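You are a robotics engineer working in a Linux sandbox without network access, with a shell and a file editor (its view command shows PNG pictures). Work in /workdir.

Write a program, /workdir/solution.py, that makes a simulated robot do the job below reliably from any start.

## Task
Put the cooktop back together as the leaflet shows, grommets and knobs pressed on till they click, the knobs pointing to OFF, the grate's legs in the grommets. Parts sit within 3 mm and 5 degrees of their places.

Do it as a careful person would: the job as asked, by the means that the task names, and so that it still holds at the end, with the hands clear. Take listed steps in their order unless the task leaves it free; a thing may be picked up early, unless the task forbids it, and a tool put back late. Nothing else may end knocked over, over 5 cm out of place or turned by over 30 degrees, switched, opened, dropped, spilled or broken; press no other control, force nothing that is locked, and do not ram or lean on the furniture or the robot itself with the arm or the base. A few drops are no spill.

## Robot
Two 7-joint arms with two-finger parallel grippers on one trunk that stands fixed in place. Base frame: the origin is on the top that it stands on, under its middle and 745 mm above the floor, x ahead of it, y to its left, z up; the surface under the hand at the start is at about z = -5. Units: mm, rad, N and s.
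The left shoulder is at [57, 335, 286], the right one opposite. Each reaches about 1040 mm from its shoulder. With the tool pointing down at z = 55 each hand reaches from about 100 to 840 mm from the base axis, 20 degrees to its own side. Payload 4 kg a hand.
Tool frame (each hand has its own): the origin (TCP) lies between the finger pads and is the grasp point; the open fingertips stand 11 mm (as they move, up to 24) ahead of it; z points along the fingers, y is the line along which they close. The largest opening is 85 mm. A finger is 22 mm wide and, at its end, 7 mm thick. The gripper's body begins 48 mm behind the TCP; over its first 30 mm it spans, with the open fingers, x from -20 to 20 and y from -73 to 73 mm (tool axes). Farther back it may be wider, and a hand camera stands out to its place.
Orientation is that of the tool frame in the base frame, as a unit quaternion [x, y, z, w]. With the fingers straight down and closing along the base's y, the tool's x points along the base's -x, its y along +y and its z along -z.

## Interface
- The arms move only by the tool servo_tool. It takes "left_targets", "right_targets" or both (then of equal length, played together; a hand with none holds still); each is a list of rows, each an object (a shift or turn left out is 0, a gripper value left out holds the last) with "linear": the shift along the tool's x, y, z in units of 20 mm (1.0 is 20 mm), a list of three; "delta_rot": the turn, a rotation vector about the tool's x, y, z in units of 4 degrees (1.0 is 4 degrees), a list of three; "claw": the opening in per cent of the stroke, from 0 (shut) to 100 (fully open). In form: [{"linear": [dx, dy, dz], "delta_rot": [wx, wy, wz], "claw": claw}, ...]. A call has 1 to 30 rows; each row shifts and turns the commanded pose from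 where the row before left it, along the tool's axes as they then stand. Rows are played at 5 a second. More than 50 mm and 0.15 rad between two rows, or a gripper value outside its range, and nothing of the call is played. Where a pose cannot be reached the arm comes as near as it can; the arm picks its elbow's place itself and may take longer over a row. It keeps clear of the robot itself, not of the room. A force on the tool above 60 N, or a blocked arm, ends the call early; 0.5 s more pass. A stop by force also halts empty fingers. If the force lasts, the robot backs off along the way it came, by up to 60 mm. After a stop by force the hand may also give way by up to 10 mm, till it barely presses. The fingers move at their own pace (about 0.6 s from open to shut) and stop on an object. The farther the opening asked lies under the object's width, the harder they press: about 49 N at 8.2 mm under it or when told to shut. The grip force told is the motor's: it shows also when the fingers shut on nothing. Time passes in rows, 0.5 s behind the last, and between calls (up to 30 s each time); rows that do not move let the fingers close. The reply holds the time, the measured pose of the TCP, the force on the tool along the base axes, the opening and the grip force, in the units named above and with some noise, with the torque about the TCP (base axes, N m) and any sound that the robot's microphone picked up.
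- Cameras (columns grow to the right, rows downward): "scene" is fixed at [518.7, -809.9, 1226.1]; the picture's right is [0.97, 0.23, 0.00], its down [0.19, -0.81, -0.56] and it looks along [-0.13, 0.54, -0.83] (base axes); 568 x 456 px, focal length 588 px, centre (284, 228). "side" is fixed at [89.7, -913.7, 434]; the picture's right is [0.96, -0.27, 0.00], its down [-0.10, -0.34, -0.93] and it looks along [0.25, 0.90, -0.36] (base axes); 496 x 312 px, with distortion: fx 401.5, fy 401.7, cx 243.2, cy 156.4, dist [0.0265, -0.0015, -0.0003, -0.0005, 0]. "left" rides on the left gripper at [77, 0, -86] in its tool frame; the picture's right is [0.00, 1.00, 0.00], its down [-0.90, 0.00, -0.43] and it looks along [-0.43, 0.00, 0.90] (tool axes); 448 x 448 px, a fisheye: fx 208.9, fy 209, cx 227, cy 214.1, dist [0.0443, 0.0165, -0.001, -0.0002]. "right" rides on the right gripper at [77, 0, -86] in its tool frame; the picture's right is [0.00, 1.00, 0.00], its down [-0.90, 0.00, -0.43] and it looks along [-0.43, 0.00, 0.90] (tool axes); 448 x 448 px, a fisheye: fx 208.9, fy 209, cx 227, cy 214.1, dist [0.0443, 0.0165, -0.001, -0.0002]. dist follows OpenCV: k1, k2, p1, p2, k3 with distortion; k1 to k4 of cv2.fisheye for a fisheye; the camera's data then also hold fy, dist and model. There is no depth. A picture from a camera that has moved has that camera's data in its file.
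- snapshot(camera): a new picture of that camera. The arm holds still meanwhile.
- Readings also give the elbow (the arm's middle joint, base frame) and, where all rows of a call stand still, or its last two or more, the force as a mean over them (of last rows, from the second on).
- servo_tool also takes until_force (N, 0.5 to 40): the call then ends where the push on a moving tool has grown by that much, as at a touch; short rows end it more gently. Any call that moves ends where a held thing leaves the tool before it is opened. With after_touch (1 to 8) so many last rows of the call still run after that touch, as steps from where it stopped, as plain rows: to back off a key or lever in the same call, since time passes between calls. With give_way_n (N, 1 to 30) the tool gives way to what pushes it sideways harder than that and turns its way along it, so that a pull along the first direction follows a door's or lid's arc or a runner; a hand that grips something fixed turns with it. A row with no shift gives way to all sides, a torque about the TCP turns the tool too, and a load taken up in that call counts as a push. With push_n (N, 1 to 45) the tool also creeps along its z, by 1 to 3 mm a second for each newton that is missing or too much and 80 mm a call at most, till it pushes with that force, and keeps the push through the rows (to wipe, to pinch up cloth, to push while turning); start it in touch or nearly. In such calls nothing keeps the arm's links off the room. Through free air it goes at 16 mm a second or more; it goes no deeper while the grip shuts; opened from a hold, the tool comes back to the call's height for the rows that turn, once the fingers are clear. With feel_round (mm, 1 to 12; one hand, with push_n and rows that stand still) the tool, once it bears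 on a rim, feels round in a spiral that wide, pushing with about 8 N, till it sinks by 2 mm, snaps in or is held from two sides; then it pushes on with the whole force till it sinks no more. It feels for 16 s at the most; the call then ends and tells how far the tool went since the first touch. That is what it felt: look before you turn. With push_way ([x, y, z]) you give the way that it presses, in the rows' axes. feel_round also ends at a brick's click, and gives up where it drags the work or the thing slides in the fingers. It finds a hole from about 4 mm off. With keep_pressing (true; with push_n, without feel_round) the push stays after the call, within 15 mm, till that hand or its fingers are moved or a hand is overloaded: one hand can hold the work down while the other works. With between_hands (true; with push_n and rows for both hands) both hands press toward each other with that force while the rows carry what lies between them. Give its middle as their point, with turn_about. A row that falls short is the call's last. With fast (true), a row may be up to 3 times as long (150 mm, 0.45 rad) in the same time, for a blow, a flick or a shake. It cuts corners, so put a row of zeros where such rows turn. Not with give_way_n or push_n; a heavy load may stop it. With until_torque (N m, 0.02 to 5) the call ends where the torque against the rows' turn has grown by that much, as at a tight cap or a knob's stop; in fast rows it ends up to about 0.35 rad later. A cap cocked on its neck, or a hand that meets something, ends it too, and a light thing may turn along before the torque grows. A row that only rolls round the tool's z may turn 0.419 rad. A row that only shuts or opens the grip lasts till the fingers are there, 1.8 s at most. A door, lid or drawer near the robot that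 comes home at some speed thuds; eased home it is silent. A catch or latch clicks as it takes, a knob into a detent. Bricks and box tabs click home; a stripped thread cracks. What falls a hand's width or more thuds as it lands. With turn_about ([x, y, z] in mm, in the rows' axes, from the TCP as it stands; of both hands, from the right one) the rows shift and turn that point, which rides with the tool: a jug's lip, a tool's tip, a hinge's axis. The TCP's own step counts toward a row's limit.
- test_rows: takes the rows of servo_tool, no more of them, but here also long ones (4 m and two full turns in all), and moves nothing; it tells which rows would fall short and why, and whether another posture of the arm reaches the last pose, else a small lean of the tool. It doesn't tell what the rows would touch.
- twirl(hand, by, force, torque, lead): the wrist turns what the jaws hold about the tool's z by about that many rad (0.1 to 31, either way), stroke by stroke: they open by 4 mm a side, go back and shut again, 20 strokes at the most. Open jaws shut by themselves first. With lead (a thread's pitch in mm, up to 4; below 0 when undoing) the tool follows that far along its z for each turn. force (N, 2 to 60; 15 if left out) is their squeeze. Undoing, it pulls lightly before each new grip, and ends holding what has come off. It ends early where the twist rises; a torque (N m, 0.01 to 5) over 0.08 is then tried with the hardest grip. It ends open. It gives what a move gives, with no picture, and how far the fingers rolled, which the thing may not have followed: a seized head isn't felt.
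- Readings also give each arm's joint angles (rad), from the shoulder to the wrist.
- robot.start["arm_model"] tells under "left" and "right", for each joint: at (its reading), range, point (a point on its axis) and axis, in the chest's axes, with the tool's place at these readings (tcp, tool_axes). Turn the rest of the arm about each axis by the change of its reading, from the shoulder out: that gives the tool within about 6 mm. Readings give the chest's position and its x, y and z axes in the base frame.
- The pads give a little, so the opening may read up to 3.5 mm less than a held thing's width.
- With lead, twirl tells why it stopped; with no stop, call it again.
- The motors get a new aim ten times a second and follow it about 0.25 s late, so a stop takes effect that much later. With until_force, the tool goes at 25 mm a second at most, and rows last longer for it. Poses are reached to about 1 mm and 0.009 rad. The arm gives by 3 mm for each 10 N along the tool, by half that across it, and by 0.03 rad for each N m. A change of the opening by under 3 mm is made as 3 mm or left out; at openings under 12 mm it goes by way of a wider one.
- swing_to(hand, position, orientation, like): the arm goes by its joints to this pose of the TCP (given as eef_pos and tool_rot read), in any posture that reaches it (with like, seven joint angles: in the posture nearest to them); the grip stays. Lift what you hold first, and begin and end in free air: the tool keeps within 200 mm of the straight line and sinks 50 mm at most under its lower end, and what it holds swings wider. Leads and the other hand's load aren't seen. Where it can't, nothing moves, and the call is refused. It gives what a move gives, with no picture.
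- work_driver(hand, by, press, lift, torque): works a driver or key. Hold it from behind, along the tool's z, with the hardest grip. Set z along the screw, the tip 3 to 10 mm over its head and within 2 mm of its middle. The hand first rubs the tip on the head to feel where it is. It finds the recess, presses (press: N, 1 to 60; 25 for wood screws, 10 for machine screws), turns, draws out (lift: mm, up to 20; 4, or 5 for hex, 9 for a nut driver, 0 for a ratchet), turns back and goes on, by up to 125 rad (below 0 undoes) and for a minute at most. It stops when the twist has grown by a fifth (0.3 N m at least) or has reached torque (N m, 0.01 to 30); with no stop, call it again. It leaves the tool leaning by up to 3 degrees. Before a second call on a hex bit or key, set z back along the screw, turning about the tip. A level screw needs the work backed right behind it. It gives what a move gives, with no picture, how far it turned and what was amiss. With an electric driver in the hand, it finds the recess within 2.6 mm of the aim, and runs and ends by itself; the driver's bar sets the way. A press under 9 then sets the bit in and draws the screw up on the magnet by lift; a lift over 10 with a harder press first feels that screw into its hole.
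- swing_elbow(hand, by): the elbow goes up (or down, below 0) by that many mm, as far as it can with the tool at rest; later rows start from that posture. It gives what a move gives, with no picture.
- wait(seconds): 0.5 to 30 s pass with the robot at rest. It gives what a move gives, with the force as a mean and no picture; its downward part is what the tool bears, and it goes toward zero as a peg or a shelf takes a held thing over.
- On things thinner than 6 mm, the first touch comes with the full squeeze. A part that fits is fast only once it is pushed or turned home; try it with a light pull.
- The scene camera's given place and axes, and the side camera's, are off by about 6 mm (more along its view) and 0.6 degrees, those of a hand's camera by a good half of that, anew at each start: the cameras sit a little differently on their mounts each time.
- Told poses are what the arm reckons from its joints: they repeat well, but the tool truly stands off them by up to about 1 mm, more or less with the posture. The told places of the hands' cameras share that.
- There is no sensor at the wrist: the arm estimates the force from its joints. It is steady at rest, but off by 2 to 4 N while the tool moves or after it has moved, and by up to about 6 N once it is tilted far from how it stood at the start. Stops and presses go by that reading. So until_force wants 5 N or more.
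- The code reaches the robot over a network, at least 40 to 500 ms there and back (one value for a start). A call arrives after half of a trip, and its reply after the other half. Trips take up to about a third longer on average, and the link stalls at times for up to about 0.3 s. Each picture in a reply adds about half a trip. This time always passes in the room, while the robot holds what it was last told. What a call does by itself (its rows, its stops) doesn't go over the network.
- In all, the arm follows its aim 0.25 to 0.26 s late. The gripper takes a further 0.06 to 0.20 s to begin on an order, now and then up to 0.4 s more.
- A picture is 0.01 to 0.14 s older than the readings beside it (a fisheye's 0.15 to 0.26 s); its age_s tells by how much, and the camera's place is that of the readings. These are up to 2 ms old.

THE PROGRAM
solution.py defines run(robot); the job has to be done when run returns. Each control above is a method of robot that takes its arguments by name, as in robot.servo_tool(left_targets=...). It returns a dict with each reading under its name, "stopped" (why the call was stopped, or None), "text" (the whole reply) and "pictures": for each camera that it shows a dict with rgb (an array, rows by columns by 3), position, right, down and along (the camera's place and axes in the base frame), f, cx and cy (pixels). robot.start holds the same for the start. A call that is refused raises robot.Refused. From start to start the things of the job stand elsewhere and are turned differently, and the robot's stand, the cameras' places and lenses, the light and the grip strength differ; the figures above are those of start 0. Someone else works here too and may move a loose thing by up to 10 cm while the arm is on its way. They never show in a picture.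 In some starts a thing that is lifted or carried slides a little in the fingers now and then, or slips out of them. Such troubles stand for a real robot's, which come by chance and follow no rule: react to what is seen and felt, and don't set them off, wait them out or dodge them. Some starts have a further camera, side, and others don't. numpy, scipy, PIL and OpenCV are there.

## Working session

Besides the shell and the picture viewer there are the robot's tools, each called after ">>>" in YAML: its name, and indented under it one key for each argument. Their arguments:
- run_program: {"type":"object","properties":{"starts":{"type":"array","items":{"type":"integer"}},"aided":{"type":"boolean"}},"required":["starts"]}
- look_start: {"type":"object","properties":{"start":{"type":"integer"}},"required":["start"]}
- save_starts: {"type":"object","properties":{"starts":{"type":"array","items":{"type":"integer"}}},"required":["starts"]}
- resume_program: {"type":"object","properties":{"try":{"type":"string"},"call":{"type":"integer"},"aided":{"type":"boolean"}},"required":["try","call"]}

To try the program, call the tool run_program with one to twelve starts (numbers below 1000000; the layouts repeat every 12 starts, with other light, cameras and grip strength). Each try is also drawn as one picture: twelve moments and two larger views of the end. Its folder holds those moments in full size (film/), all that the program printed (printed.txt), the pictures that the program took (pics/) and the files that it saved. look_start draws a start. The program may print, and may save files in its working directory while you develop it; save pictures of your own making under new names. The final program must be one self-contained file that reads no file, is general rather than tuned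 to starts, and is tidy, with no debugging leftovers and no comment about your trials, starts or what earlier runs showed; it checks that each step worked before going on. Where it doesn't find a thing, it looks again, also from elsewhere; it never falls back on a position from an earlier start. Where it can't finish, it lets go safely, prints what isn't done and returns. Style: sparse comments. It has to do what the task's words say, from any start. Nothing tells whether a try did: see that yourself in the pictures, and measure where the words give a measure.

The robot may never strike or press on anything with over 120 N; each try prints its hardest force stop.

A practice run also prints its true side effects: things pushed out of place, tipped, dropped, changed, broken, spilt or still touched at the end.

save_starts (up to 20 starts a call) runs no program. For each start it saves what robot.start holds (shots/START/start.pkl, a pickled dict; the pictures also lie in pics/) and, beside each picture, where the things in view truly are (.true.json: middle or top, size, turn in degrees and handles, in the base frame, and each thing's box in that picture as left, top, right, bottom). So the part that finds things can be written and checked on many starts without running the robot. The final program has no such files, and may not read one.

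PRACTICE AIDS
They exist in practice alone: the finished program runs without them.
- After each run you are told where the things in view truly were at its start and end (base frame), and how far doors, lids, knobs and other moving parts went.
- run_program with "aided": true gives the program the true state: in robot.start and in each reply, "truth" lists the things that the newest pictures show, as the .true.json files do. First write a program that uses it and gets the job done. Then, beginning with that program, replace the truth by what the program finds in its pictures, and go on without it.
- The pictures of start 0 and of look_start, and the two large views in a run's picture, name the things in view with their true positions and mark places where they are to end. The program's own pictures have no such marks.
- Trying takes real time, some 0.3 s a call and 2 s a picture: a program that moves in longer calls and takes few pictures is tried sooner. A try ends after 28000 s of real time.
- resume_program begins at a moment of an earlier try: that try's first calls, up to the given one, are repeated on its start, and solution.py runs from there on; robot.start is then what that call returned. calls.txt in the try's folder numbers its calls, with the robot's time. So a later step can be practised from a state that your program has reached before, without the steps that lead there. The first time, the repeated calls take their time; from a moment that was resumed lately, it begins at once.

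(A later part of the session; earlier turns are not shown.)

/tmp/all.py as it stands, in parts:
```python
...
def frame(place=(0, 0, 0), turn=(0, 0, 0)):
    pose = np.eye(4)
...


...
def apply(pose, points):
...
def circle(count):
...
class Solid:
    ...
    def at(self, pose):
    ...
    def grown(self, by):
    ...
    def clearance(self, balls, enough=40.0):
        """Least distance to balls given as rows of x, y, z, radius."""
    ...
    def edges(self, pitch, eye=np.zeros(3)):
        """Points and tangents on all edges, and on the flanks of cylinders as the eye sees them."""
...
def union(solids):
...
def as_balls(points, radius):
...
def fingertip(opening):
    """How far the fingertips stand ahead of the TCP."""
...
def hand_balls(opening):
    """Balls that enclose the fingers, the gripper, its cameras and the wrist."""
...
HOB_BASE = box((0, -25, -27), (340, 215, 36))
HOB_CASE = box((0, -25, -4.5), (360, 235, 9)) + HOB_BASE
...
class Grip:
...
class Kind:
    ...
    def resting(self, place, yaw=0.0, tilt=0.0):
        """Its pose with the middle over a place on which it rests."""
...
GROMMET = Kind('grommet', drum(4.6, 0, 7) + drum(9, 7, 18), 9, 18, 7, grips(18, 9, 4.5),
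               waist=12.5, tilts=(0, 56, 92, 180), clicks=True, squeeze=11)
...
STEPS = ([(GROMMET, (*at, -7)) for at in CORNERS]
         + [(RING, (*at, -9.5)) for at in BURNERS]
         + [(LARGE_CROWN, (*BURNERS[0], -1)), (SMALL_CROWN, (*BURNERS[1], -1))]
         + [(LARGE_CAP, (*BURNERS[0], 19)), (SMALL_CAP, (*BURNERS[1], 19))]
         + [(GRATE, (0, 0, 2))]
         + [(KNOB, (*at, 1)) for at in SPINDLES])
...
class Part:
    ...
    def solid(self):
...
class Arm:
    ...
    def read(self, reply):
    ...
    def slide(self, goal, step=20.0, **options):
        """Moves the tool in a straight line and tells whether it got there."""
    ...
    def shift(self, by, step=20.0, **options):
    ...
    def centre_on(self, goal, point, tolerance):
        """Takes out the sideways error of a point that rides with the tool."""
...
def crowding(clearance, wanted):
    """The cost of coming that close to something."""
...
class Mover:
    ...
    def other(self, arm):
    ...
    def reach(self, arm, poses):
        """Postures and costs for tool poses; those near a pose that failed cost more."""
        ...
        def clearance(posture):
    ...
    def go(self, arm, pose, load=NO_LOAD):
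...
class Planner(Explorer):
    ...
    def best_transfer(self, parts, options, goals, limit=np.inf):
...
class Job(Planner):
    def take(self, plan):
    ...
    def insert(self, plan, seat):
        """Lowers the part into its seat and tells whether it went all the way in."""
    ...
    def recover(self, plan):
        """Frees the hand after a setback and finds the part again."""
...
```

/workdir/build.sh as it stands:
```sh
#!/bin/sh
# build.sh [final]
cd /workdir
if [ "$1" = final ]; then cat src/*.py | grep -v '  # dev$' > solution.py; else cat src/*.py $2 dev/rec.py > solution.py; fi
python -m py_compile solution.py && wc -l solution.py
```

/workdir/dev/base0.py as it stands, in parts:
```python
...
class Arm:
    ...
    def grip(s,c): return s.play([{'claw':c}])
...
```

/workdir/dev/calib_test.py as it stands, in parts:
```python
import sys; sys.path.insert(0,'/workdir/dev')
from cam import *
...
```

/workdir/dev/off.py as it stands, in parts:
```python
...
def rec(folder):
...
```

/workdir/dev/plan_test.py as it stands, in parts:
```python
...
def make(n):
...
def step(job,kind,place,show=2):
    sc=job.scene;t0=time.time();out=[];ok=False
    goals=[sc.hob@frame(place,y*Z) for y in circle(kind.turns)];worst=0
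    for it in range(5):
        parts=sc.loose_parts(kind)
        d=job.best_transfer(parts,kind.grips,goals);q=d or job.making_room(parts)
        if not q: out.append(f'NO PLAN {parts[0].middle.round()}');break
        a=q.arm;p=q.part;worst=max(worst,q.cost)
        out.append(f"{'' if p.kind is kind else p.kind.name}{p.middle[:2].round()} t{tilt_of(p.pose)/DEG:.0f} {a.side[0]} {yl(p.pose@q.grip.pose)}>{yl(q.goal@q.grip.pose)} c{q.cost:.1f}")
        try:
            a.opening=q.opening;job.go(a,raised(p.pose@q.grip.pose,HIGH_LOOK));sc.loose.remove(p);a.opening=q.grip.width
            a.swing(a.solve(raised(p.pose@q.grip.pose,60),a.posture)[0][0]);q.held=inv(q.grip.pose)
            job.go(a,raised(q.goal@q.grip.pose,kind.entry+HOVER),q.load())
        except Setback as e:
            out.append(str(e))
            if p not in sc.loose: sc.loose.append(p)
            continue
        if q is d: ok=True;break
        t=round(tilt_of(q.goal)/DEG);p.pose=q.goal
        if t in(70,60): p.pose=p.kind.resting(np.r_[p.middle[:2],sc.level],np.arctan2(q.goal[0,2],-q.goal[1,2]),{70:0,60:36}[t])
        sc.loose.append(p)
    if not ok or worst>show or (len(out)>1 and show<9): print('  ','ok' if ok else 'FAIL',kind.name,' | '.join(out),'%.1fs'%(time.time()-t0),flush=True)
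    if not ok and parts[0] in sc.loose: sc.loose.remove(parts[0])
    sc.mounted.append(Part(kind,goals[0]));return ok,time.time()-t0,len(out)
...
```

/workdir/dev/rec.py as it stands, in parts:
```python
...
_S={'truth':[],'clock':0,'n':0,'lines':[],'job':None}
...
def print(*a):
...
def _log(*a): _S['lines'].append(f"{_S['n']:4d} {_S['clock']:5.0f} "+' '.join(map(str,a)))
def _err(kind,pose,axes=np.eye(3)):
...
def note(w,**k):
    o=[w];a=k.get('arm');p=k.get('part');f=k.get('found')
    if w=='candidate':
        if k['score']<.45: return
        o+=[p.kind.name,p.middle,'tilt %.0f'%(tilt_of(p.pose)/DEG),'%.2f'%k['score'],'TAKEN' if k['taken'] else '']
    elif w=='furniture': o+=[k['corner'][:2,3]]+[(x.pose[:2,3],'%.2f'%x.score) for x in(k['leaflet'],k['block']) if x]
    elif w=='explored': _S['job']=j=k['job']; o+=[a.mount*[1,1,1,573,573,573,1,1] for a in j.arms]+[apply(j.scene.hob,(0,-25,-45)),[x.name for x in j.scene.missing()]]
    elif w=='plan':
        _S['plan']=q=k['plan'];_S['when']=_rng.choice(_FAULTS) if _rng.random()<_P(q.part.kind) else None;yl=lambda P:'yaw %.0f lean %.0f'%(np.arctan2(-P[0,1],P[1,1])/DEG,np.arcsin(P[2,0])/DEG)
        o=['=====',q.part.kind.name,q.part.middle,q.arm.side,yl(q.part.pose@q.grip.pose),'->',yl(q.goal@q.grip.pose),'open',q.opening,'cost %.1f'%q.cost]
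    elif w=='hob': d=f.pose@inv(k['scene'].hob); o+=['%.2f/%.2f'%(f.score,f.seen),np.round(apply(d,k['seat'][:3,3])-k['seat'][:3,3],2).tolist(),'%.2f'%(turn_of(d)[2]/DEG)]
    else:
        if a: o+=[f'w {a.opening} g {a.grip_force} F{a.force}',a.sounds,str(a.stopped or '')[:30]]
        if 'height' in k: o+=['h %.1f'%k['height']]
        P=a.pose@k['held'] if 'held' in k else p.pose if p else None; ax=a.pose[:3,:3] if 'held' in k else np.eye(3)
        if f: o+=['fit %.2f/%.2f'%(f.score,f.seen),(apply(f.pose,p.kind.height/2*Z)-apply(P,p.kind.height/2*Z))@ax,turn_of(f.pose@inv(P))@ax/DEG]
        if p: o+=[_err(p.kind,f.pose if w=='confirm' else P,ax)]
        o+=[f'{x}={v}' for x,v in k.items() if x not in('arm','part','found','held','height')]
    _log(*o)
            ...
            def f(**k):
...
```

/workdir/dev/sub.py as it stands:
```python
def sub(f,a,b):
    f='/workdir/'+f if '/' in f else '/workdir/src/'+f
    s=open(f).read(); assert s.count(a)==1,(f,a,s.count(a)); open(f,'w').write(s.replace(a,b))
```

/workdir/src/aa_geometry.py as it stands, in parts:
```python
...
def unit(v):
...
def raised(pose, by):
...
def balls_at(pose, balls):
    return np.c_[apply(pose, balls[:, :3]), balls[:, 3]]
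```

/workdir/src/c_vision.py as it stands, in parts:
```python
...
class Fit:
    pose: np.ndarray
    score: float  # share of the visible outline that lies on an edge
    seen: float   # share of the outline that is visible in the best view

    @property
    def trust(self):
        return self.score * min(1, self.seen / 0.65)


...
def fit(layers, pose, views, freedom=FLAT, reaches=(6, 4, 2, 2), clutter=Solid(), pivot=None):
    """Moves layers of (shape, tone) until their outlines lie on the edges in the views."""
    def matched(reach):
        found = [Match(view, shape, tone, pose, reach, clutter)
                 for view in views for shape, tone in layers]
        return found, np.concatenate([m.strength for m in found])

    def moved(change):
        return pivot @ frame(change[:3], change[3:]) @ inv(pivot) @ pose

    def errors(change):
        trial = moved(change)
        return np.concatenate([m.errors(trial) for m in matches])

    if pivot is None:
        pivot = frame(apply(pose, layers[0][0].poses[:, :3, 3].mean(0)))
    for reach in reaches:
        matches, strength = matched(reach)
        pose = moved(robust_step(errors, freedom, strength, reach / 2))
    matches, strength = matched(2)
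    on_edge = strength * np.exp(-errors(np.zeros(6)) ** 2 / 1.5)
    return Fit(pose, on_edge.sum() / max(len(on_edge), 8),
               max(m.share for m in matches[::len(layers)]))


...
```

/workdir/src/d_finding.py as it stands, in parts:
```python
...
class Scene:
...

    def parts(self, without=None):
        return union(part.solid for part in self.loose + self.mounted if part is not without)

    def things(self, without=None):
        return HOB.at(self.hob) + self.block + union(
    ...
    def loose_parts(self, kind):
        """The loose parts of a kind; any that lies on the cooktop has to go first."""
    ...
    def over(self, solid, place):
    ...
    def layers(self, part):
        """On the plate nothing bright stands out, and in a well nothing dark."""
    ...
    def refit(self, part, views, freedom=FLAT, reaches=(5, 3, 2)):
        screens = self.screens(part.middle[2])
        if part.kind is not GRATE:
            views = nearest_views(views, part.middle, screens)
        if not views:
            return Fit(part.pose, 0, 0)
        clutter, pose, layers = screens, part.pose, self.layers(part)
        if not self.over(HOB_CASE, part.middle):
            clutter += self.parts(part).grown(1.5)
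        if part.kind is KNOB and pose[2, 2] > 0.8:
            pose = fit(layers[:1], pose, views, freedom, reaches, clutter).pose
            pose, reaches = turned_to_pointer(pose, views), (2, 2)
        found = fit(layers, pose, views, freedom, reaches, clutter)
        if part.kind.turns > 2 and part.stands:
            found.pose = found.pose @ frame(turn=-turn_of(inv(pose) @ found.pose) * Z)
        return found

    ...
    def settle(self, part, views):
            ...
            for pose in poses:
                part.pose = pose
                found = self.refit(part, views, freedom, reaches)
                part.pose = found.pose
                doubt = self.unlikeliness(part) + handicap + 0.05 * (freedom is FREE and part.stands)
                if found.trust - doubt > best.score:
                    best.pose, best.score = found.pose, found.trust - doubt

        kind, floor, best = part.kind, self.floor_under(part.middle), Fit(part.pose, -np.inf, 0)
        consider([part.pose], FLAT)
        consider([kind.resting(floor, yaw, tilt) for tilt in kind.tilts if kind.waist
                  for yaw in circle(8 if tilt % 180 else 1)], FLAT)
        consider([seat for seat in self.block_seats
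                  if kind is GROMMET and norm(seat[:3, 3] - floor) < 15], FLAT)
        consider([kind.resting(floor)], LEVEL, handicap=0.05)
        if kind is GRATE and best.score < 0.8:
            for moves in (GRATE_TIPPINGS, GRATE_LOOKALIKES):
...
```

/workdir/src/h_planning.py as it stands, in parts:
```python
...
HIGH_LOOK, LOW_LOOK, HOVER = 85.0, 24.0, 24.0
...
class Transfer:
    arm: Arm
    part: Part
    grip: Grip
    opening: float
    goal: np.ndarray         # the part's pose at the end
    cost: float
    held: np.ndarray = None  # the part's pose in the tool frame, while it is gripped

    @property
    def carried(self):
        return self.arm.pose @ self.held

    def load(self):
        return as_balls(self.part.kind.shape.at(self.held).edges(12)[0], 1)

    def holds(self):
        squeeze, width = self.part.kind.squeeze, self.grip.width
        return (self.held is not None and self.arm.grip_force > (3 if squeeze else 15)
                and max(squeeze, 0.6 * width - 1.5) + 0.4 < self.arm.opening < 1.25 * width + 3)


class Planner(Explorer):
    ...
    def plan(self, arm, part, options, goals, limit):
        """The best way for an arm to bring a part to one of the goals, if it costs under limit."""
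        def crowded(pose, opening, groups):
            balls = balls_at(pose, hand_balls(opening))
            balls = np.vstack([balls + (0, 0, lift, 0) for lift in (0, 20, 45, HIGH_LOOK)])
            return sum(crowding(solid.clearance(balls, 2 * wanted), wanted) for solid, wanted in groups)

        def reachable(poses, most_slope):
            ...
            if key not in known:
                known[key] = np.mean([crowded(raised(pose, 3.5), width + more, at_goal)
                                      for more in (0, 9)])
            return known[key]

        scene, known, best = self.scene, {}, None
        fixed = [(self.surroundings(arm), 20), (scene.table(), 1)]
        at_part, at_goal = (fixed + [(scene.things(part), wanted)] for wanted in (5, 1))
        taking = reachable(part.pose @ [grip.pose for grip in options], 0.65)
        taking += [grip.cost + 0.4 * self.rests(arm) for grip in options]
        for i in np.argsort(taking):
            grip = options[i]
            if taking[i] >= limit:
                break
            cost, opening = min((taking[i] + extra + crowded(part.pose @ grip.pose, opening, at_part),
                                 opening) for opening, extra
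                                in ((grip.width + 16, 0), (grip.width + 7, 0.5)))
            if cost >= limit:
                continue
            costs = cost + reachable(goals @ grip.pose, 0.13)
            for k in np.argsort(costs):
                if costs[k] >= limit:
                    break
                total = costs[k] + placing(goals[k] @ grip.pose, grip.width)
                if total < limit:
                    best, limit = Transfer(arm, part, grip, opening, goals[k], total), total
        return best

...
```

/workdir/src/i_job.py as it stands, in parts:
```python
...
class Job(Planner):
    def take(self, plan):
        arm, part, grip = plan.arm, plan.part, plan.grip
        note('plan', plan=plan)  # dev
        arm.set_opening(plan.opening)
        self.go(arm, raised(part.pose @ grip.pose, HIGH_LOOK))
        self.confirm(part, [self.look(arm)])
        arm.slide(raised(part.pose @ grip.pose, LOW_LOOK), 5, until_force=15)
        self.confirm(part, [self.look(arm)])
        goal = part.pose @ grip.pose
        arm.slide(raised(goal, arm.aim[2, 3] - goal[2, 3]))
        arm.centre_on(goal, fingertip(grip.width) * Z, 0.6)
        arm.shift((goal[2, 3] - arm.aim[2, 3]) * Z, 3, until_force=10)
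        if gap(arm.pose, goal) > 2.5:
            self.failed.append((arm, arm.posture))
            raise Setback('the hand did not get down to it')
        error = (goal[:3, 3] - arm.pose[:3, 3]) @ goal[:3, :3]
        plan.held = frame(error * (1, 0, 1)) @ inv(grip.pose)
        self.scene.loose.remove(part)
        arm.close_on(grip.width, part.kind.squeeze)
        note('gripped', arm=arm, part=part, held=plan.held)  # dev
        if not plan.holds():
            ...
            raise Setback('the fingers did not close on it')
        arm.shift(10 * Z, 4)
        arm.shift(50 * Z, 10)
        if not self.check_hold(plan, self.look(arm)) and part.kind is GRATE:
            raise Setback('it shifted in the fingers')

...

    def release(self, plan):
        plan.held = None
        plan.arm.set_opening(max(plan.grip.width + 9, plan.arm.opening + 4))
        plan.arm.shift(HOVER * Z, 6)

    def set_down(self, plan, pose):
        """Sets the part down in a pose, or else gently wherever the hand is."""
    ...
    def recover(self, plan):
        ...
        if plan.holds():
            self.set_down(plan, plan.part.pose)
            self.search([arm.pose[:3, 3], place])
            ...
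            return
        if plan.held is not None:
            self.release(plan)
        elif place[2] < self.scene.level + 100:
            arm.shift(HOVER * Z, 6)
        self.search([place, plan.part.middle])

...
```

View /workdir/view/a.png

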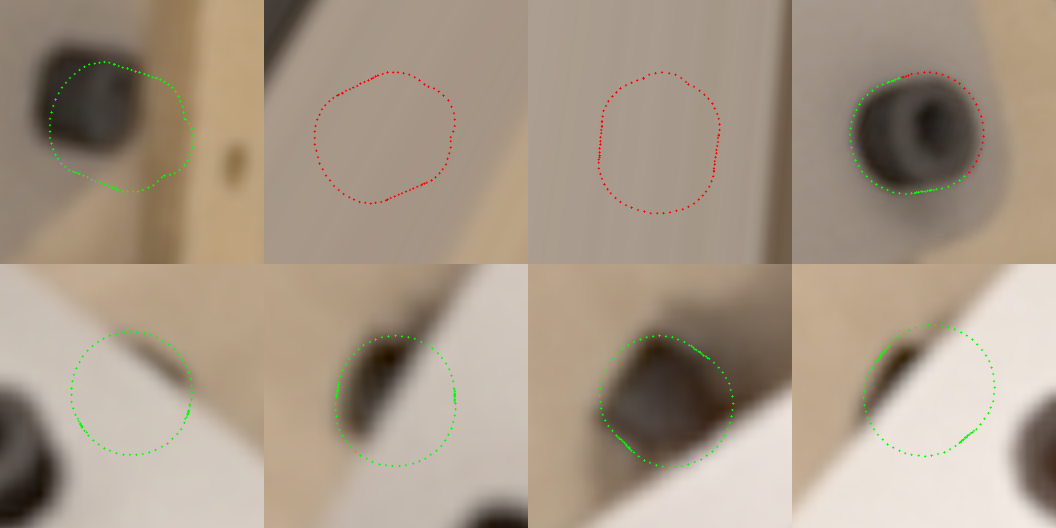

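```bash
cd /workdir && grep -n "trust\|Fit(\|\.seen" src/*.py; python - <<'EOF'
import sys; sys.path.insert(0,'/workdir/dev')
from sub import sub
sub('c_vision.py','''    score: float  # share of the visible outline that lies on an edge
    seen: float   # share of the outline that is visible in the best view
''','''    score: float             # share of the visible outline that lies on an edge
    seen: float = 0.0        # share of the outline that is visible in the best view
    seen_again: float = 0.0  # and in the second best
''')
sub('c_vision.py','return self.score * min(1, self.seen / 0.65)','return self.score * min(1, self.seen / 0.65) * min(1, 0.5 + self.seen_again / 0.8)')
sub('c_vision.py','''    return Fit(pose, on_edge.sum() / max(len(on_edge), 8),
               max(m.share for m in matches[::len(layers)]))
''','''    shares = sorted((m.share for m in matches[::len(layers)]), reverse=True)
    return Fit(pose, on_edge.sum() / max(len(on_edge), 8), *shares[:2])
''')
sub('d_finding.py','Fit(part.pose, 0, 0)','Fit(part.pose, 0)')
sub('d_finding.py','Fit(part.pose, -np.inf, 0)','Fit(part.pose, -np.inf)')
sub('d_finding.py','''        clutter, pose, layers = screens, part.pose, self.layers(part)
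        if not self.over(HOB_CASE, part.middle):
            clutter += self.parts(part).grown(1.5)
''','''        pose, layers, on_hob = part.pose, self.layers(part), self.over(HOB_CASE, part.middle)
        clutter = screens + union(other.solid for other in self.loose + self.mounted
                                  if other is not part and (other.kind.clicks or not on_hob)).grown(1.5)
''')
sub('d_finding.py','''    def parts(self, without=None):
        return union(part.solid for part in self.loose + self.mounted if part is not without)

''','')
EOF
grep -n "\.parts(" src/*.py; cd dev; cat > t3.py <<'EOF'
from plan_test import *
def w(seed):
    rng=np.random.default_rng(seed);n=(list(range(11))+[23])[seed%12];job=make(n);sc=job.scene
    i=[3,3,3,9,12,7,3][seed%7];kind,place=STEPS[i]
    for k,pl in STEPS[:i]: sc.loose.remove(sc.loose_parts(k)[0]);sc.mounted.append(Part(k,sc.hob@frame(pl)))
    p=sc.loose_parts(kind)[0];tilt=rng.choice([0,56,92,92]) if i==3 else 0
    around=sc.things(p)+sc.furniture+sc.off_table+sc.robot_base
    while 1:
        q=np.r_[rng.uniform(-210,210),rng.uniform(-175,125),-45]
        if abs(q[0])<170 and abs(q[1]+25)<107: continue
        p.pose=kind.resting(apply(sc.hob,q),rng.uniform(0,7),tilt);B=as_balls(p.solid.edges(3)[0],0)
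        if 0<HOB_BASE.at(sc.hob).clearance(B)<1.5 and around.clearance(B)>0: break
    return f"{kind.name[-5:]} L{n} {q[:2].round()} {step(job,kind,place,99)[0]}"
from multiprocessing import Pool
R=Pool(2).map(w,range(42),1);print([x for x in R if "False" in x])
EOF
time python t3.py | cut -c1-200 | tail -30
```

```text
src/c_vision.py:106:    def trust(self):
src/c_vision.py:107:        return self.score * min(1, self.seen / 0.65)
src/c_vision.py:138:    return Fit(pose, on_edge.sum() / max(len(on_edge), 8),
src/d_finding.py:237:            return Fit(part.pose, 0, 0)
src/d_finding.py:281:                if found.trust - doubt > best.score:
src/d_finding.py:282:                    best.pose, best.score = found.pose, found.trust - doubt
src/d_finding.py:284:        kind, floor, best = part.kind, self.floor_under(part.middle), Fit(part.pose, -np.inf, 0)
src/d_finding.py:310:        gone = [part for part, found in fits.items() if found.seen > 0.7 and found.score < 0.35]
src/d_finding.py:336:        for part in sorted(guesses, key=lambda guess: -self.refit(guess, views).trust):
src/g_looking.py:96:        if found.seen < 0.2:
src/i_job.py:77:        if found.seen > 0.25 and found.score < 0.3:
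   FAIL grommet NO PLAN [376. 199.   3.] 11.0s
   FAIL grommet NO PLAN [424.  41.   5.] 12.4s
   FAIL grommet NO PLAN [294. -31.   4.] 9.9s
   FAIL grommet NO PLAN [ 260. -101.    4.] 9.8s
   FAIL grommet NO PLAN [289. 137.  -1.] 9.3s
   FAIL grommet large crown[300. -64.] t0 r -133/-0>180/-0 c1.4 | NO PLAN [339. -11.   7.] 21.2s
   FAIL grommet NO PLAN [124. 242.   7.] 8.2s
   FAIL grommet NO PLAN [462.  29.   3.] 9.8s
   FAIL grommet NO PLAN [143. 199.   4.] 9.8s
   FAIL grommet NO PLAN [466. 205.   4.] 9.2s
   FAIL grommet NO PLAN [235. 194.   6.] 7.2s
   FAIL grommet NO PLAN [148.   5.   7.] 10.8s
   FAIL grommet NO PLAN [232. 116.   2.] 13.1s
   FAIL grommet NO PLAN [480. 368.   4.] 8.9s
   FAIL grommet NO PLAN [445.  28.   6.] 9.8s
   FAIL grommet NO PLAN [426. -71.   4.] 14.8s
   FAIL grommet NO PLAN [459. 235.   2.] 12.8s
   FAIL grommet large cap[ 401. -105.] t0 l 110/-0>-150/-0 c1.3 | NO PLAN [369. -62.  -0.] 31.7s
   FAIL grommet NO PLAN [ 333. -152.    4.] 10.8s
   FAIL knob NO PLAN [222. 238.   8.] 7.2s
   FAIL grommet NO PLAN [ 237. -138.    3.] 13.8s
   FAIL grommet NO PLAN [419. 184.   4.] 9.6s
['ommet L0 [-6. 92.] False', 'ommet L1 [-184.   17.] False', 'ommet L2 [-5. 92.] False', 'ommet L6 [  17. -143.] False', 'ommet L7 [180.  -9.] False', 'ommet L8 [-181.  -39.] False', 'ommet L9 [ 129. 
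real	2m37.568s
user	5m2.525s
sys	0m2.609s
```

```bash
cd /workdir && cp -r src /tmp/src_bak5 && python - <<'EOF'
import sys; sys.path.insert(0,'/workdir/dev')
from sub import sub
sub('h_planning.py','''    opening: float
    goal: np.ndarray ''','''    opening: float
    way: np.ndarray          # how the hand moves for each mm that it rises from the part's place
    goal: np.ndarray ''')
sub('h_planning.py','''    def load(self):''','''    def backed_off(self, lift):
        return frame(lift * self.way) @ self.part.pose @ self.grip.pose

    def load(self):''')
sub('h_planning.py','''        def crowded(pose, opening, groups):
            balls = balls_at(pose, hand_balls(opening))
            balls = np.vstack([balls + (0, 0, lift, 0) for lift in (0, 20, 45, HIGH_LOOK)])
            return sum(crowding(solid.clearance(balls, 2 * wanted), wanted) for solid, wanted in groups)
''','''        def crowded(pose, opening, groups, way=Z):
            balls = swept(balls_at(pose, hand_balls(opening)), way, (0, 20, 45, HIGH_LOOK))
            return sum(crowding(solid.clearance(balls, 2 * wanted), wanted) for solid, wanted in groups)

        def approach(pose, width):
            """Cost, opening and way: from above, or else along the fingers, as under the rim."""
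            for way, extra in ((Z, 0), (pose[:3, 2] / pose[2, 2], 3)):
                if case.clearance(swept(outline, way, (20, 30)), 1) > -0.5:
                    cost, opening = min((narrow + crowded(pose, width + more, at_part, way), width + more)
                                        for more, narrow in ((16, 0), (7, 0.5)))
                    if cost < np.inf and self.reach(arm, frame(HIGH_LOOK * way) @ pose)[1] < np.inf:
                        return cost + extra, opening, way
            return np.inf, width, Z
''')
sub('h_planning.py','''        taking = reachable(''','''        case, outline = HOB_CASE.at(scene.hob), as_balls(part.solid.edges(8)[0], 0)
        taking = reachable(''')
sub('h_planning.py','''            cost, opening = min((taking[i] + extra + crowded(part.pose @ grip.pose, opening, at_part),
                                 opening) for opening, extra
                                in ((grip.width + 16, 0), (grip.width + 7, 0.5)))
            if cost >= limit:
                continue
            costs = cost + reachable''','''            cost, opening, way = approach(part.pose @ grip.pose, grip.width)
            if taking[i] + cost >= limit:
                continue
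            costs = taking[i] + cost + reachable''')
sub('h_planning.py','Transfer(arm, part, grip, opening, goals[k], total)','Transfer(arm, part, grip, opening, way, goals[k], total)')
sub('aa_geometry.py','''    return np.c_[apply(pose, balls[:, :3]), balls[:, 3]]
''','''    return np.c_[apply(pose, balls[:, :3]), balls[:, 3]]


def swept(balls, way, steps):
    return np.vstack([balls + np.r_[step * way, 0] for step in steps])
''')
sub('i_job.py','self.go(arm, raised(part.pose @ grip.pose, HIGH_LOOK))','self.go(arm, plan.backed_off(HIGH_LOOK))')
sub('i_job.py','arm.slide(raised(part.pose @ grip.pose, LOW_LOOK), 5','arm.slide(plan.backed_off(LOW_LOOK), 5')
sub('i_job.py','''        arm.slide(raised(goal, arm.aim[2, 3] - goal[2, 3]))
        arm.centre_on(goal, fingertip(grip.width) * Z, 0.6)
        arm.shift((goal[2, 3] - arm.aim[2, 3]) * Z, 3, until_force=10)
''','''        lift = arm.aim[2, 3] - goal[2, 3]
        arm.slide(plan.backed_off(lift))
        arm.centre_on(plan.backed_off(lift), fingertip(grip.width) * Z, 0.6)
        arm.shift(-lift * plan.way, 3, until_force=10)
''')
sub('i_job.py','''        arm.shift(10 * Z, 4)
        arm.shift(50 * Z, 10)
''','''        arm.shift(10 * plan.way, 4)
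        arm.shift(50 * plan.way, 10)
''')
sub('i_job.py','''    def release(self, plan):''','''    def release(self, plan, way=Z):''')
sub('i_job.py','plan.arm.shift(HOVER * Z, 6)','plan.arm.shift(HOVER * way, 6)')
sub('i_job.py','self.set_down(plan, plan.part.pose)','self.set_down(plan, frame(25 * unit(plan.way - Z)) @ plan.part.pose)')
sub('i_job.py','''        if plan.held is not None:
            self.release(plan)
        elif place[2] < self.scene.level + 100:
            arm.shift(HOVER * Z, 6)
''','''        if plan.held is not None:
            self.release(plan, plan.way)
        if arm.pose[2, 3] < self.scene.level + 100:
            arm.shift(HOVER * plan.way, 6)
''')
sub('dev/plan_test.py','job.go(a,raised(p.pose@q.grip.pose,HIGH_LOOK))','job.go(a,q.backed_off(HIGH_LOOK))')
sub('dev/plan_test.py','raised(p.pose@q.grip.pose,60)','q.backed_off(60)')
sub('dev/plan_test.py',''' c{q.cost:.1f}")''',''' c{q.cost:.1f}{'' if q.way is Z else ' SLANT'}")''')
sub('dev/rec.py',"'cost %.1f'%q.cost]","'cost %.1f'%q.cost,'' if q.way is Z else 'SLANT']")
EOF
cd dev; time python t3.py | cut -c1-400 | tail -30
```

```text
   FAIL grommet NO PLAN [124. 242.   7.] 1.5s
   FAIL grommet NO PLAN [143. 199.   4.] 2.2s
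   FAIL grommet NO PLAN [466. 205.   4.] 2.5s
   FAIL grommet NO PLAN [ 486. -185.   -1.] 2.1s
   FAIL grommet NO PLAN [480. 368.   4.] 2.6s
   FAIL grommet NO PLAN [459. 235.   2.] 3.2s
['ommet L9 [ 129. -144.] False', 'ommet L2 [ 138. -142.] False', 'ommet L3 [ 1. 96.] False', 'ommet L8 [173.  92.] False', 'ommet L3 [-163.   92.] False', 'ommet L23 [-155.   92.] False']
real	0m51.436s
user	1m37.830s
sys	0m0.707s
```

```bash
cd /workdir && cat > dev/rim.py <<'EOF'

_P=lambda kind: 0.0 if _S.get('faults',[]).count(kind)>=1+(kind is GROMMET) else 0.25
_FAULTS=['swing','swing','late']
_explore=Job.explore
def _rim(self):
    _explore(self);sc=self.scene;rng=_rng
    real=[p for p in sc.loose_parts(GROMMET) if p.stands][0];sc.loose.remove(real)
    around=sc.things()+sc.furniture+sc.off_table+sc.robot_base;n=0
    while n<12:
        q=np.r_[rng.uniform(-210,210),rng.uniform(-175,125),-45]
        if abs(q[0])<170 and abs(q[1]+25)<107: continue
        fake=Part(GROMMET,GROMMET.resting(apply(sc.hob,q),rng.uniform(0,7),rng.choice([0,56,56])));B=as_balls(fake.solid.edges(3)[0],0)
        if not(.5<HOB_BASE.at(sc.hob).clearance(B)<3 and around.clearance(B)>0): continue
        n+=1;back=self.best_transfer([fake],GROMMET.grips,[real.pose@frame(turn=y*Z) for y in circle(24)])
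        if back:
            sc.loose.append(real);a=back.arm
            plan=Transfer(a,real,Grip(inv(real.pose)@back.goal@back.grip.pose,18,0),27,Z,fake.pose,0)
            try:
                self.take(plan);_S['when']=None
                self.go(a,back.backed_off(85),plan.load());a.slide(back.backed_off(.5),4,until_force=10);self.release(plan,back.way);a.shift(50*back.way)
            except Setback as e: _log('RIM failed',e);self.recover(plan)
            _log('RIM',q,fake.middle,_err(GROMMET,fake.pose));return
    sc.loose.append(real)
Job.explore=_rim
EOF
./build.sh dev dev/rim.py; cd dev; python case_test.py > /tmp/cases_after2.txt; python - <<'EOF'
import re
a,b=([re.sub(r' f[\d.]+ \d+s$','',x.strip()) for x in open(f'/tmp/cases_{k}.txt').read().split('|')] for k in('after','after2'))
for i,y in enumerate(b):
    if i>=len(a) or a[i]!=y: print(a[i] if i<len(a) else '','=>',y)
EOF
```

```text
1784 solution.py
19/380 drip ring t8 -> t6 e0.5 s0.70 => 19/380 drip ring t8 -> t6 e0.4 s0.71
22/243 drip ring t9 -> t10 e0.7 s0.57 => 22/243 drip ring t9 -> t10 e0.7 s0.58
56/286 grommet t90 -> t178 e61.3 s0.00 => 56/286 grommet t90 -> t180 e60.0 s0.00
56/347 grommet t90 -> t161 e183.6 s0.00 => 56/347 grommet t90 NONE s0.00
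```

>>> run_program:
  starts: [56,66,67,68,69,70,71,72]
  aided: true

```text
start 56: the program ran to its end; ended at 1479 s after 776 calls; force stops 1, the hardest at 60 N; side effects: none; picture: runs/024_start56/film.png
truly, at the start (base frame, mm): cooktop middle [337.0, -38.0, 24.0], turned -79.0 degrees; drip ring middle [220.0, -395.0, 5.0], turned 28.0 degrees; large burner crown middle [358.0, -383.0, 8.0], turned 6.0 degrees; large burner cap middle [157.0, -158.0, 2.0], turned 133.0 degrees; drip ring middle [516.0, -442.0, 5.0], turned 10.0 degrees; small burner crown middle [422.0, -296.0, 8.0], turned 14.0 degrees; small burner cap middle [507.0, -278.0, 2.0], turned -36.0 degrees; pan grate middle [397.0, 437.0, 17.0], turned -174.0 degrees; gas knob middle [126.0, -66.0, 8.0], turned 170.0 degrees; gas knob middle [185.0, 206.0, 8.0], turned -116.0 degrees; grate grommet middle [262.0, 233.0, 4.0], turned -85.0 degrees; grate grommet middle [148.0, 289.0, 4.0], turned -97.0 degrees; grate grommet middle [457.0, 255.0, 10.0], turned -100.0 degrees; grate grommet middle [427.0, 194.0, 4.0], turned 96.0 degrees; grommet block middle [435.0, 259.0, 1.0], turned -100.0 degrees; leaflet middle [588.0, 7.0, 127.0], turned -84.0 degrees
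truly, at the end (base frame, mm): cooktop middle [335.0, -37.0, 24.0], turned -79.0 degrees; drip ring middle [376.0, -117.0, 41.0], turned 127.0 degrees; large burner crown middle [344.0, 51.0, 52.0], turned 62.0 degrees; large burner cap middle [344.0, 51.0, 66.0], turned 159.0 degrees; drip ring middle [344.0, 51.0, 41.0], turned 67.0 degrees; small burner crown middle [376.0, -117.0, 52.0], turned 36.0 degrees; small burner cap middle [376.0, -116.0, 66.0], turned -103.0 degrees; pan grate middle [360.0, -32.0, 64.0], turned 101.0 degrees; gas knob middle [265.0, -137.0, 54.0], turned -80.0 degrees; gas knob middle [233.0, 30.0, 54.0], turned -79.0 degrees; grate grommet middle [317.0, -199.0, 42.0], turned 32.0 degrees; grate grommet middle [460.0, -172.0, 42.0], turned 168.0 degrees; grate grommet middle [260.0, 106.0, 42.0], turned -45.0 degrees; grate grommet middle [403.0, 133.0, 42.0], turned 94.0 degrees
ALL SEATED
6 setbacks; The cooktop is assembled. cpu 156 real 1399

start 66: the program ran to its end; ended at 3689 s after 1534 calls; force stops 0; side effects: none; picture: runs/024_start66/film.png
truly, at the start (base frame, mm): cooktop middle [250.0, 18.0, 20.0], turned -3.0 degrees; drip ring middle [300.0, -356.0, 1.0], turned -84.0 degrees; large burner crown middle [134.0, -210.0, 4.0], turned 76.0 degrees; large burner cap middle [297.0, -197.0, -2.0], turned -108.0 degrees; drip ring middle [458.0, -373.0, 1.0], turned 47.0 degrees; small burner crown middle [488.0, -185.0, 4.0], turned 42.0 degrees; small burner cap middle [607.0, -212.0, -2.0], turned -111.0 degrees; pan grate middle [446.0, 546.0, 14.0], turned -5.0 degrees; gas knob middle [213.0, 355.0, 5.0], turned 149.0 degrees; gas knob middle [290.0, 240.0, 5.0], turned -127.0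 degrees; grate grommet middle [237.0, 217.0, 0.0], turned -35.0 degrees; grate grommet middle [445.0, 207.0, 0.0], turned -63.0 degrees; grate grommet middle [634.0, 370.0, 0.0], turned -105.0 degrees; grate grommet middle [376.0, 250.0, 0.0], turned -147.0 degrees; leaflet middle [621.0, 72.0, 124.0], turned -91.0 degrees; grommet block middle [453.0, 314.0, -2.0], turned -91.0 degrees
truly, at the end (base frame, mm): cooktop middle [250.0, 17.0, 20.0], turned -3.0 degrees; drip ring middle [300.0, -356.0, 1.0], turned -84.0 degrees; large burner crown middle [380.0, 220.0, 4.0], turned 166.0 degrees; large burner cap middle [297.0, -197.0, -2.0], turned -108.0 degrees; drip ring middle [458.0, -373.0, 1.0], turned 47.0 degrees; small burner crown middle [488.0, -185.0, 4.0], turned 42.0 degrees; small burner cap middle [607.0, -212.0, -2.0], turned -111.0 degrees; pan grate middle [446.0, 546.0, 14.0], turned -5.0 degrees; gas knob middle [213.0, 355.0, 5.0], turned 149.0 degrees; gas knob middle [290.0, 240.0, 5.0], turned -127.0 degrees; grate grommet middle [387.0, -123.0, 0.0], turned -24.0 degrees; grate grommet middle [101.0, 123.0, 38.0], turned -38.0 degrees; grate grommet middle [93.0, -22.0, 38.0], turned 154.0 degrees; grate grommet middle [410.0, 106.0, 38.0], turned -152.0 degrees
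[('grommet', [387.0, -123.0, 0.0], 90), ('drip ring', [300.0, -356.0, 1.0], 0)]
14 setbacks; Stopped: the grommet could not be mounted. Not mounted: grommet, drip  cpu 1286 real 3845

start 67: the program ran to its end; ended at 1081 s after 652 calls; force stops 0; side effects: none; picture: runs/024_start67/film.png
truly, at the start (base frame, mm): cooktop middle [343.0, 169.0, 21.0], turned -96.0 degrees; drip ring middle [207.0, -182.0, 2.0], turned 36.0 degrees; large burner crown middle [300.0, -64.0, 5.0], turned 92.0 degrees; large burner cap middle [39.0, 130.0, -1.0], turned -119.0 degrees; drip ring middle [364.0, -239.0, 2.0], turned -17.0 degrees; small burner crown middle [395.0, -80.0, 5.0], turned 149.0 degrees; small burner cap middle [514.0, -148.0, -1.0], turned 153.0 degrees; pan grate middle [575.0, 552.0, 15.0], turned 177.0 degrees; gas knob middle [163.0, 113.0, 6.0], turned 96.0 degrees; gas knob middle [194.0, 358.0, 6.0], turned 24.0 degrees; grate grommet middle [259.0, 521.0, 1.0], turned 17.0 degrees; grate grommet middle [251.0, 600.0, 1.0], turned -135.0 degrees; grate grommet middle [508.0, 433.0, 1.0], turned 83.0 degrees; grate grommet middle [494.0, 215.0, 1.0], turned 22.0 degrees; leaflet middle [625.0, 124.0, 125.0], turned -100.0 degrees; grommet block middle [474.0, 394.0, -1.0], turned -96.0 degrees
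truly, at the end (base frame, mm): cooktop middle [343.0, 169.0, 21.0], turned -96.0 degrees; drip ring middle [377.0, 250.0, 38.0], turned 75.0 degrees; large burner crown middle [377.0, 251.0, 49.0], turned 98.0 degrees; large burner cap middle [378.0, 251.0, 63.0], turned -151.0 degrees; drip ring middle [359.0, 81.0, 38.0], turned 6.0 degrees; small burner crown middle [359.0, 82.0, 49.0], turned 159.0 degrees; small burner cap middle [359.0, 82.0, 63.0], turned 117.0 degrees; pan grate middle [368.0, 166.0, 62.0], turned 84.0 degrees; gas knob middle [265.0, 263.0, 52.0], turned -96.0 degrees; gas knob middle [246.0, 94.0, 52.0], turned -96.0 degrees; grate grommet middle [457.0, 312.0, 39.0], turned -35.0 degrees; grate grommet middle [279.0, 20.0, 39.0], turned -118.0 degrees; grate grommet middle [423.0, 4.0, 39.0], turned 65.0 degrees; grate grommet middle [313.0, 328.0, 39.0], turned 77.0 degrees
ALL SEATED
2 setbacks; The cooktop is assembled. cpu 151 real 1106

start 68: the program ran to its end; ended at 1055 s after 637 calls; force stops 0; side effects: none; picture: runs/024_start68/film.png
truly, at the start (base frame, mm): cooktop middle [337.0, -38.0, 22.0], turned -79.0 degrees; drip ring middle [220.0, -395.0, 3.0], turned 28.0 degrees; large burner crown middle [358.0, -383.0, 6.0], turned 6.0 degrees; large burner cap middle [157.0, -158.0, 0.0], turned 133.0 degrees; drip ring middle [516.0, -442.0, 3.0], turned 10.0 degrees; small burner crown middle [422.0, -296.0, 6.0], turned 14.0 degrees; small burner cap middle [507.0, -278.0, 0.0], turned -36.0 degrees; pan grate middle [397.0, 437.0, 15.0], turned -174.0 degrees; gas knob middle [126.0, -66.0, 6.0], turned 170.0 degrees; gas knob middle [185.0, 206.0, 6.0], turned -116.0 degrees;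 grate grommet middle [262.0, 233.0, 2.0], turned -85.0 degrees; grate grommet middle [148.0, 289.0, 2.0], turned -97.0 degrees; grate grommet middle [457.0, 255.0, 8.0], turned -100.0 degrees; grate grommet middle [427.0, 194.0, 2.0], turned 96.0 degrees; leaflet middle [588.0, 7.0, 125.0], turned -84.0 degrees; grommet block middle [435.0, 259.0, -1.0], turned -100.0 degrees
truly, at the end (base frame, mm): cooktop middle [336.0, -39.0, 22.0], turned -78.0 degrees; drip ring middle [379.0, -116.0, 39.0], turned 85.0 degrees; large burner crown middle [344.0, 50.0, 50.0], turned 63.0 degrees; large burner cap middle [344.0, 49.0, 64.0], turned -170.0 degrees; drip ring middle [344.0, 49.0, 39.0], turned 67.0 degrees; small burner crown middle [378.0, -117.0, 50.0], turned 56.0 degrees; small burner cap middle [377.0, -117.0, 64.0], turned -39.0 degrees; pan grate middle [361.0, -33.0, 62.0], turned 102.0 degrees; gas knob middle [267.0, -140.0, 52.0], turned -79.0 degrees; gas knob middle [233.0, 27.0, 52.0], turned -79.0 degrees; grate grommet middle [259.0, 104.0, 40.0], turned -132.0 degrees; grate grommet middle [463.0, -171.0, 40.0], turned -33.0 degrees; grate grommet middle [321.0, -200.0, 40.0], turned -28.0 degrees
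ALL SEATED
3 setbacks; The cooktop is assembled. cpu 75 real 1101

start 69: the program ran to its end; ended at 1030 s after 586 calls; force stops 0; side effects: none; picture: runs/024_start69/film.png
truly, at the start (base frame, mm): cooktop middle [255.0, 124.0, 22.0], turned -179.0 degrees; drip ring middle [223.0, -313.0, 3.0], turned 159.0 degrees; large burner crown middle [132.0, -175.0, 6.0], turned -12.0 degrees; large burner cap middle [392.0, -87.0, 0.0], turned 38.0 degrees; drip ring middle [509.0, -225.0, 3.0], turned -40.0 degrees; small burner crown middle [276.0, -80.0, 6.0], turned -180.0 degrees; small burner cap middle [330.0, -176.0, 0.0], turned -112.0 degrees; pan grate middle [237.0, 560.0, 15.0], turned 170.0 degrees; gas knob middle [349.0, 281.0, 6.0], turned 162.0 degrees; gas knob middle [228.0, 294.0, 6.0], turned -39.0 degrees; grate grommet middle [438.0, 327.0, 2.0], turned 172.0 degrees; grate grommet middle [471.0, 210.0, 2.0], turned -95.0 degrees; grate grommet middle [486.0, 288.0, 2.0], turned -86.0 degrees; grate grommet middle [407.0, 289.0, 2.0], turned 73.0 degrees; grommet block middle [450.0, 364.0, -1.0], turned -91.0 degrees; leaflet middle [621.0, 125.0, 125.0], turned -91.0 degrees
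truly, at the end (base frame, mm): cooktop middle [255.0, 124.0, 22.0], turned -179.0 degrees; drip ring middle [170.0, 99.0, 39.0], turned -127.0 degrees; large burner crown middle [340.0, 100.0, 50.0], turned 73.0 degrees; large burner cap middle [340.0, 100.0, 64.0], turned 80.0 degrees; drip ring middle [340.0, 100.0, 39.0], turned 5.0 degrees; small burner crown middle [170.0, 99.0, 50.0], turned 166.0 degrees; small burner cap middle [170.0, 98.0, 64.0], turned -96.0 degrees; pan grate middle [255.0, 100.0, 62.0], turned -179.0 degrees; gas knob middle [169.0, 211.0, 52.0], turned -179.0 degrees; gas knob middle [339.0, 213.0, 52.0], turned -180.0 degrees; grate grommet middle [409.0, 173.0, 40.0], turned 128.0 degrees; grate grommet middle [101.0, 25.0, 40.0], turned 115.0 degrees; grate grommet middle [99.0, 170.0, 40.0], turned 96.0 degrees; grate grommet middle [411.0, 28.0, 40.0], turned 37.0 degrees
ALL SEATED
2 setbacks; The cooktop is assembled. cpu 73 real 997

start 70: the program ran to its end; ended at 1479 s after 773 calls; force stops 0; side effects: none; picture: runs/024_start70/film.png
truly, at the start (base frame, mm): cooktop middle [330.0, 17.0, 28.0], turned -87.0 degrees; drip ring middle [222.0, -411.0, 9.0], turned -140.0 degrees; large burner crown middle [114.0, -156.0, 12.0], turned 10.0 degrees; large burner cap middle [405.0, -205.0, 6.0], turned -85.0 degrees; drip ring middle [497.0, -431.0, 9.0], turned 53.0 degrees; small burner crown middle [567.0, -252.0, 12.0], turned 52.0 degrees; small burner cap middle [372.0, -324.0, 6.0], turned -152.0 degrees; pan grate middle [321.0, 491.0, 22.0], turned 82.0 degrees; gas knob middle [606.0, 295.0, 13.0], turned -58.0 degrees; gas knob middle [148.0, 15.0, 13.0], turned 18.0 degrees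; grate grommet middle [273.0, 286.0, 8.0], turned 53.0 degrees; grate grommet middle [480.0, 99.0, 8.0], turned 143.0 degrees; grate grommet middle [278.0, 235.0, 8.0], turned -68.0 degrees; grate grommet middle [531.0, 319.0, 8.0], turned 142.0 degrees; leaflet middle [614.0, 23.0, 132.0], turned -86.0 degrees; grommet block middle [424.0, 260.0, 6.0], turned -87.0 degrees
truly, at the end (base frame, mm): cooktop middle [330.0, 17.0, 28.0], turned -88.0 degrees; drip ring middle [360.0, -67.0, 45.0], turned -94.0 degrees; large burner crown middle [352.0, 103.0, 56.0], turned -62.0 degrees; large burner cap middle [351.0, 104.0, 70.0], turned -86.0 degrees; drip ring middle [353.0, 103.0, 45.0], turned 116.0 degrees; small burner crown middle [359.0, -67.0, 56.0], turned 99.0 degrees; small burner cap middle [360.0, -67.0, 70.0], turned -120.0 degrees; pan grate middle [355.0, 18.0, 69.0], turned 92.0 degrees; gas knob middle [246.0, -72.0, 59.0], turned -88.0 degrees; gas knob middle [239.0, 98.0, 59.0], turned -87.0 degrees; grate grommet middle [276.0, 170.0, 46.0], turned 84.0 degrees; grate grommet middle [434.0, -134.0, 46.0], turned 102.0 degrees; grate grommet middle [421.0, 176.0, 46.0], turned -35.0 degrees; grate grommet middle [289.0, -140.0, 46.0], turned 110.0 degrees
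ALL SEATED
2 setbacks; The cooktop is assembled. cpu 161 real 1455

start 71: the program ran to its end; ended at 1369 s after 702 calls; force stops 0; side effects: none; picture: runs/024_start71/film.png
truly, at the start (base frame, mm): cooktop middle [352.0, 74.0, 25.0], turned -87.0 degrees; drip ring middle [225.0, -341.0, 6.0], turned -88.0 degrees; large burner crown middle [113.0, -209.0, 9.0], turned 8.0 degrees; large burner cap middle [175.0, -74.0, 3.0], turned -160.0 degrees; drip ring middle [393.0, -268.0, 6.0], turned -130.0 degrees; small burner crown middle [536.0, -213.0, 9.0], turned -171.0 degrees; small burner cap middle [600.0, -241.0, 3.0], turned 89.0 degrees; pan grate middle [445.0, 524.0, 18.0], turned -70.0 degrees; gas knob middle [125.0, 101.0, 9.0], turned -10.0 degrees; gas knob middle [130.0, 40.0, 9.0], turned -51.0 degrees; grate grommet middle [60.0, 200.0, 5.0], turned -118.0 degrees; grate grommet middle [241.0, 290.0, 5.0], turned -180.0 degrees; grate grommet middle [222.0, 363.0, 5.0], turned -22.0 degrees; grate grommet middle [614.0, 351.0, 5.0], turned 119.0 degrees; leaflet middle [596.0, 59.0, 128.0], turned -86.0 degrees; grommet block middle [430.0, 302.0, 2.0], turned -86.0 degrees
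truly, at the end (base frame, mm): cooktop middle [352.0, 74.0, 25.0], turned -87.0 degrees; drip ring middle [382.0, -9.0, 42.0], turned 79.0 degrees; large burner crown middle [372.0, 160.0, 53.0], turned 71.0 degrees; large burner cap middle [372.0, 159.0, 67.0], turned -8.0 degrees; drip ring middle [374.0, 160.0, 42.0], turned -93.0 degrees; small burner crown middle [382.0, -10.0, 53.0], turned -137.0 degrees; small burner cap middle [383.0, -10.0, 67.0], turned 78.0 degrees; pan grate middle [376.0, 76.0, 65.0], turned 93.0 degrees; gas knob middle [269.0, -16.0, 55.0], turned -86.0 degrees; gas knob middle [259.0, 154.0, 55.0], turned -87.0 degrees; grate grommet middle [313.0, -84.0, 43.0], turned -159.0 degrees; grate grommet middle [441.0, 234.0, 43.0], turned -93.0 degrees; grate grommet middle [458.0, -76.0, 43.0], turned 107.0 degrees
ALL SEATED
7 setbacks; The cooktop is assembled. cpu 125 real 1324

start 72: the program ran to its end; ended at 1062 s after 627 calls; force stops 0; side effects: none; picture: runs/024_start72/film.png
truly, at the start (base frame, mm): cooktop middle [307.0, 27.0, 24.0], turned -86.0 degrees; drip ring middle [237.0, -352.0, 5.0], turned 156.0 degrees; large burner crown middle [67.0, -76.0, 8.0], turned -172.0 degrees; large burner cap middle [381.0, -230.0, 2.0], turned -146.0 degrees; drip ring middle [406.0, -376.0, 5.0], turned -52.0 degrees; small burner crown middle [122.0, -221.0, 8.0], turned -73.0 degrees; small burner cap middle [624.0, -294.0, 2.0], turned 116.0 degrees; pan grate middle [379.0, 490.0, 18.0], turned -78.0 degrees; gas knob middle [223.0, 297.0, 9.0], turned 19.0 degrees; gas knob middle [133.0, 247.0, 9.0], turned 17.0 degrees; grate grommet middle [139.0, 135.0, 4.0], turned 159.0 degrees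; grate grommet middle [136.0, 347.0, 4.0], turned 87.0 degrees; grate grommet middle [443.0, 232.0, 4.0], turned -64.0 degrees; grate grommet middle [541.0, 250.0, 4.0], turned 63.0 degrees; leaflet middle [609.0, -22.0, 128.0], turned -87.0 degrees; grommet block middle [397.0, 272.0, 2.0], turned -86.0 degrees
truly, at the end (base frame, mm): cooktop middle [307.0, 27.0, 24.0], turned -86.0 degrees; drip ring middle [326.0, 114.0, 41.0], turned 167.0 degrees; large burner crown middle [327.0, 114.0, 52.0], turned 85.0 degrees; large burner cap middle [327.0, 114.0, 66.0], turned -142.0 degrees; drip ring middle [338.0, -56.0, 41.0], turned -3.0 degrees; small burner cap middle [338.0, -55.0, 66.0], turned -166.0 degrees; pan grate middle [333.0, 28.0, 65.0], turned -86.0 degrees; gas knob middle [225.0, -63.0, 55.0], turned -86.0 degrees; gas knob middle [214.0, 107.0, 55.0], turned -87.0 degrees; grate grommet middle [269.0, -130.0, 42.0], turned 134.0 degrees; grate grommet middle [414.0, -121.0, 42.0], turned 102.0 degrees
ALL SEATED
4 setbacks; The cooktop is assembled. cpu 159 real 1107
```

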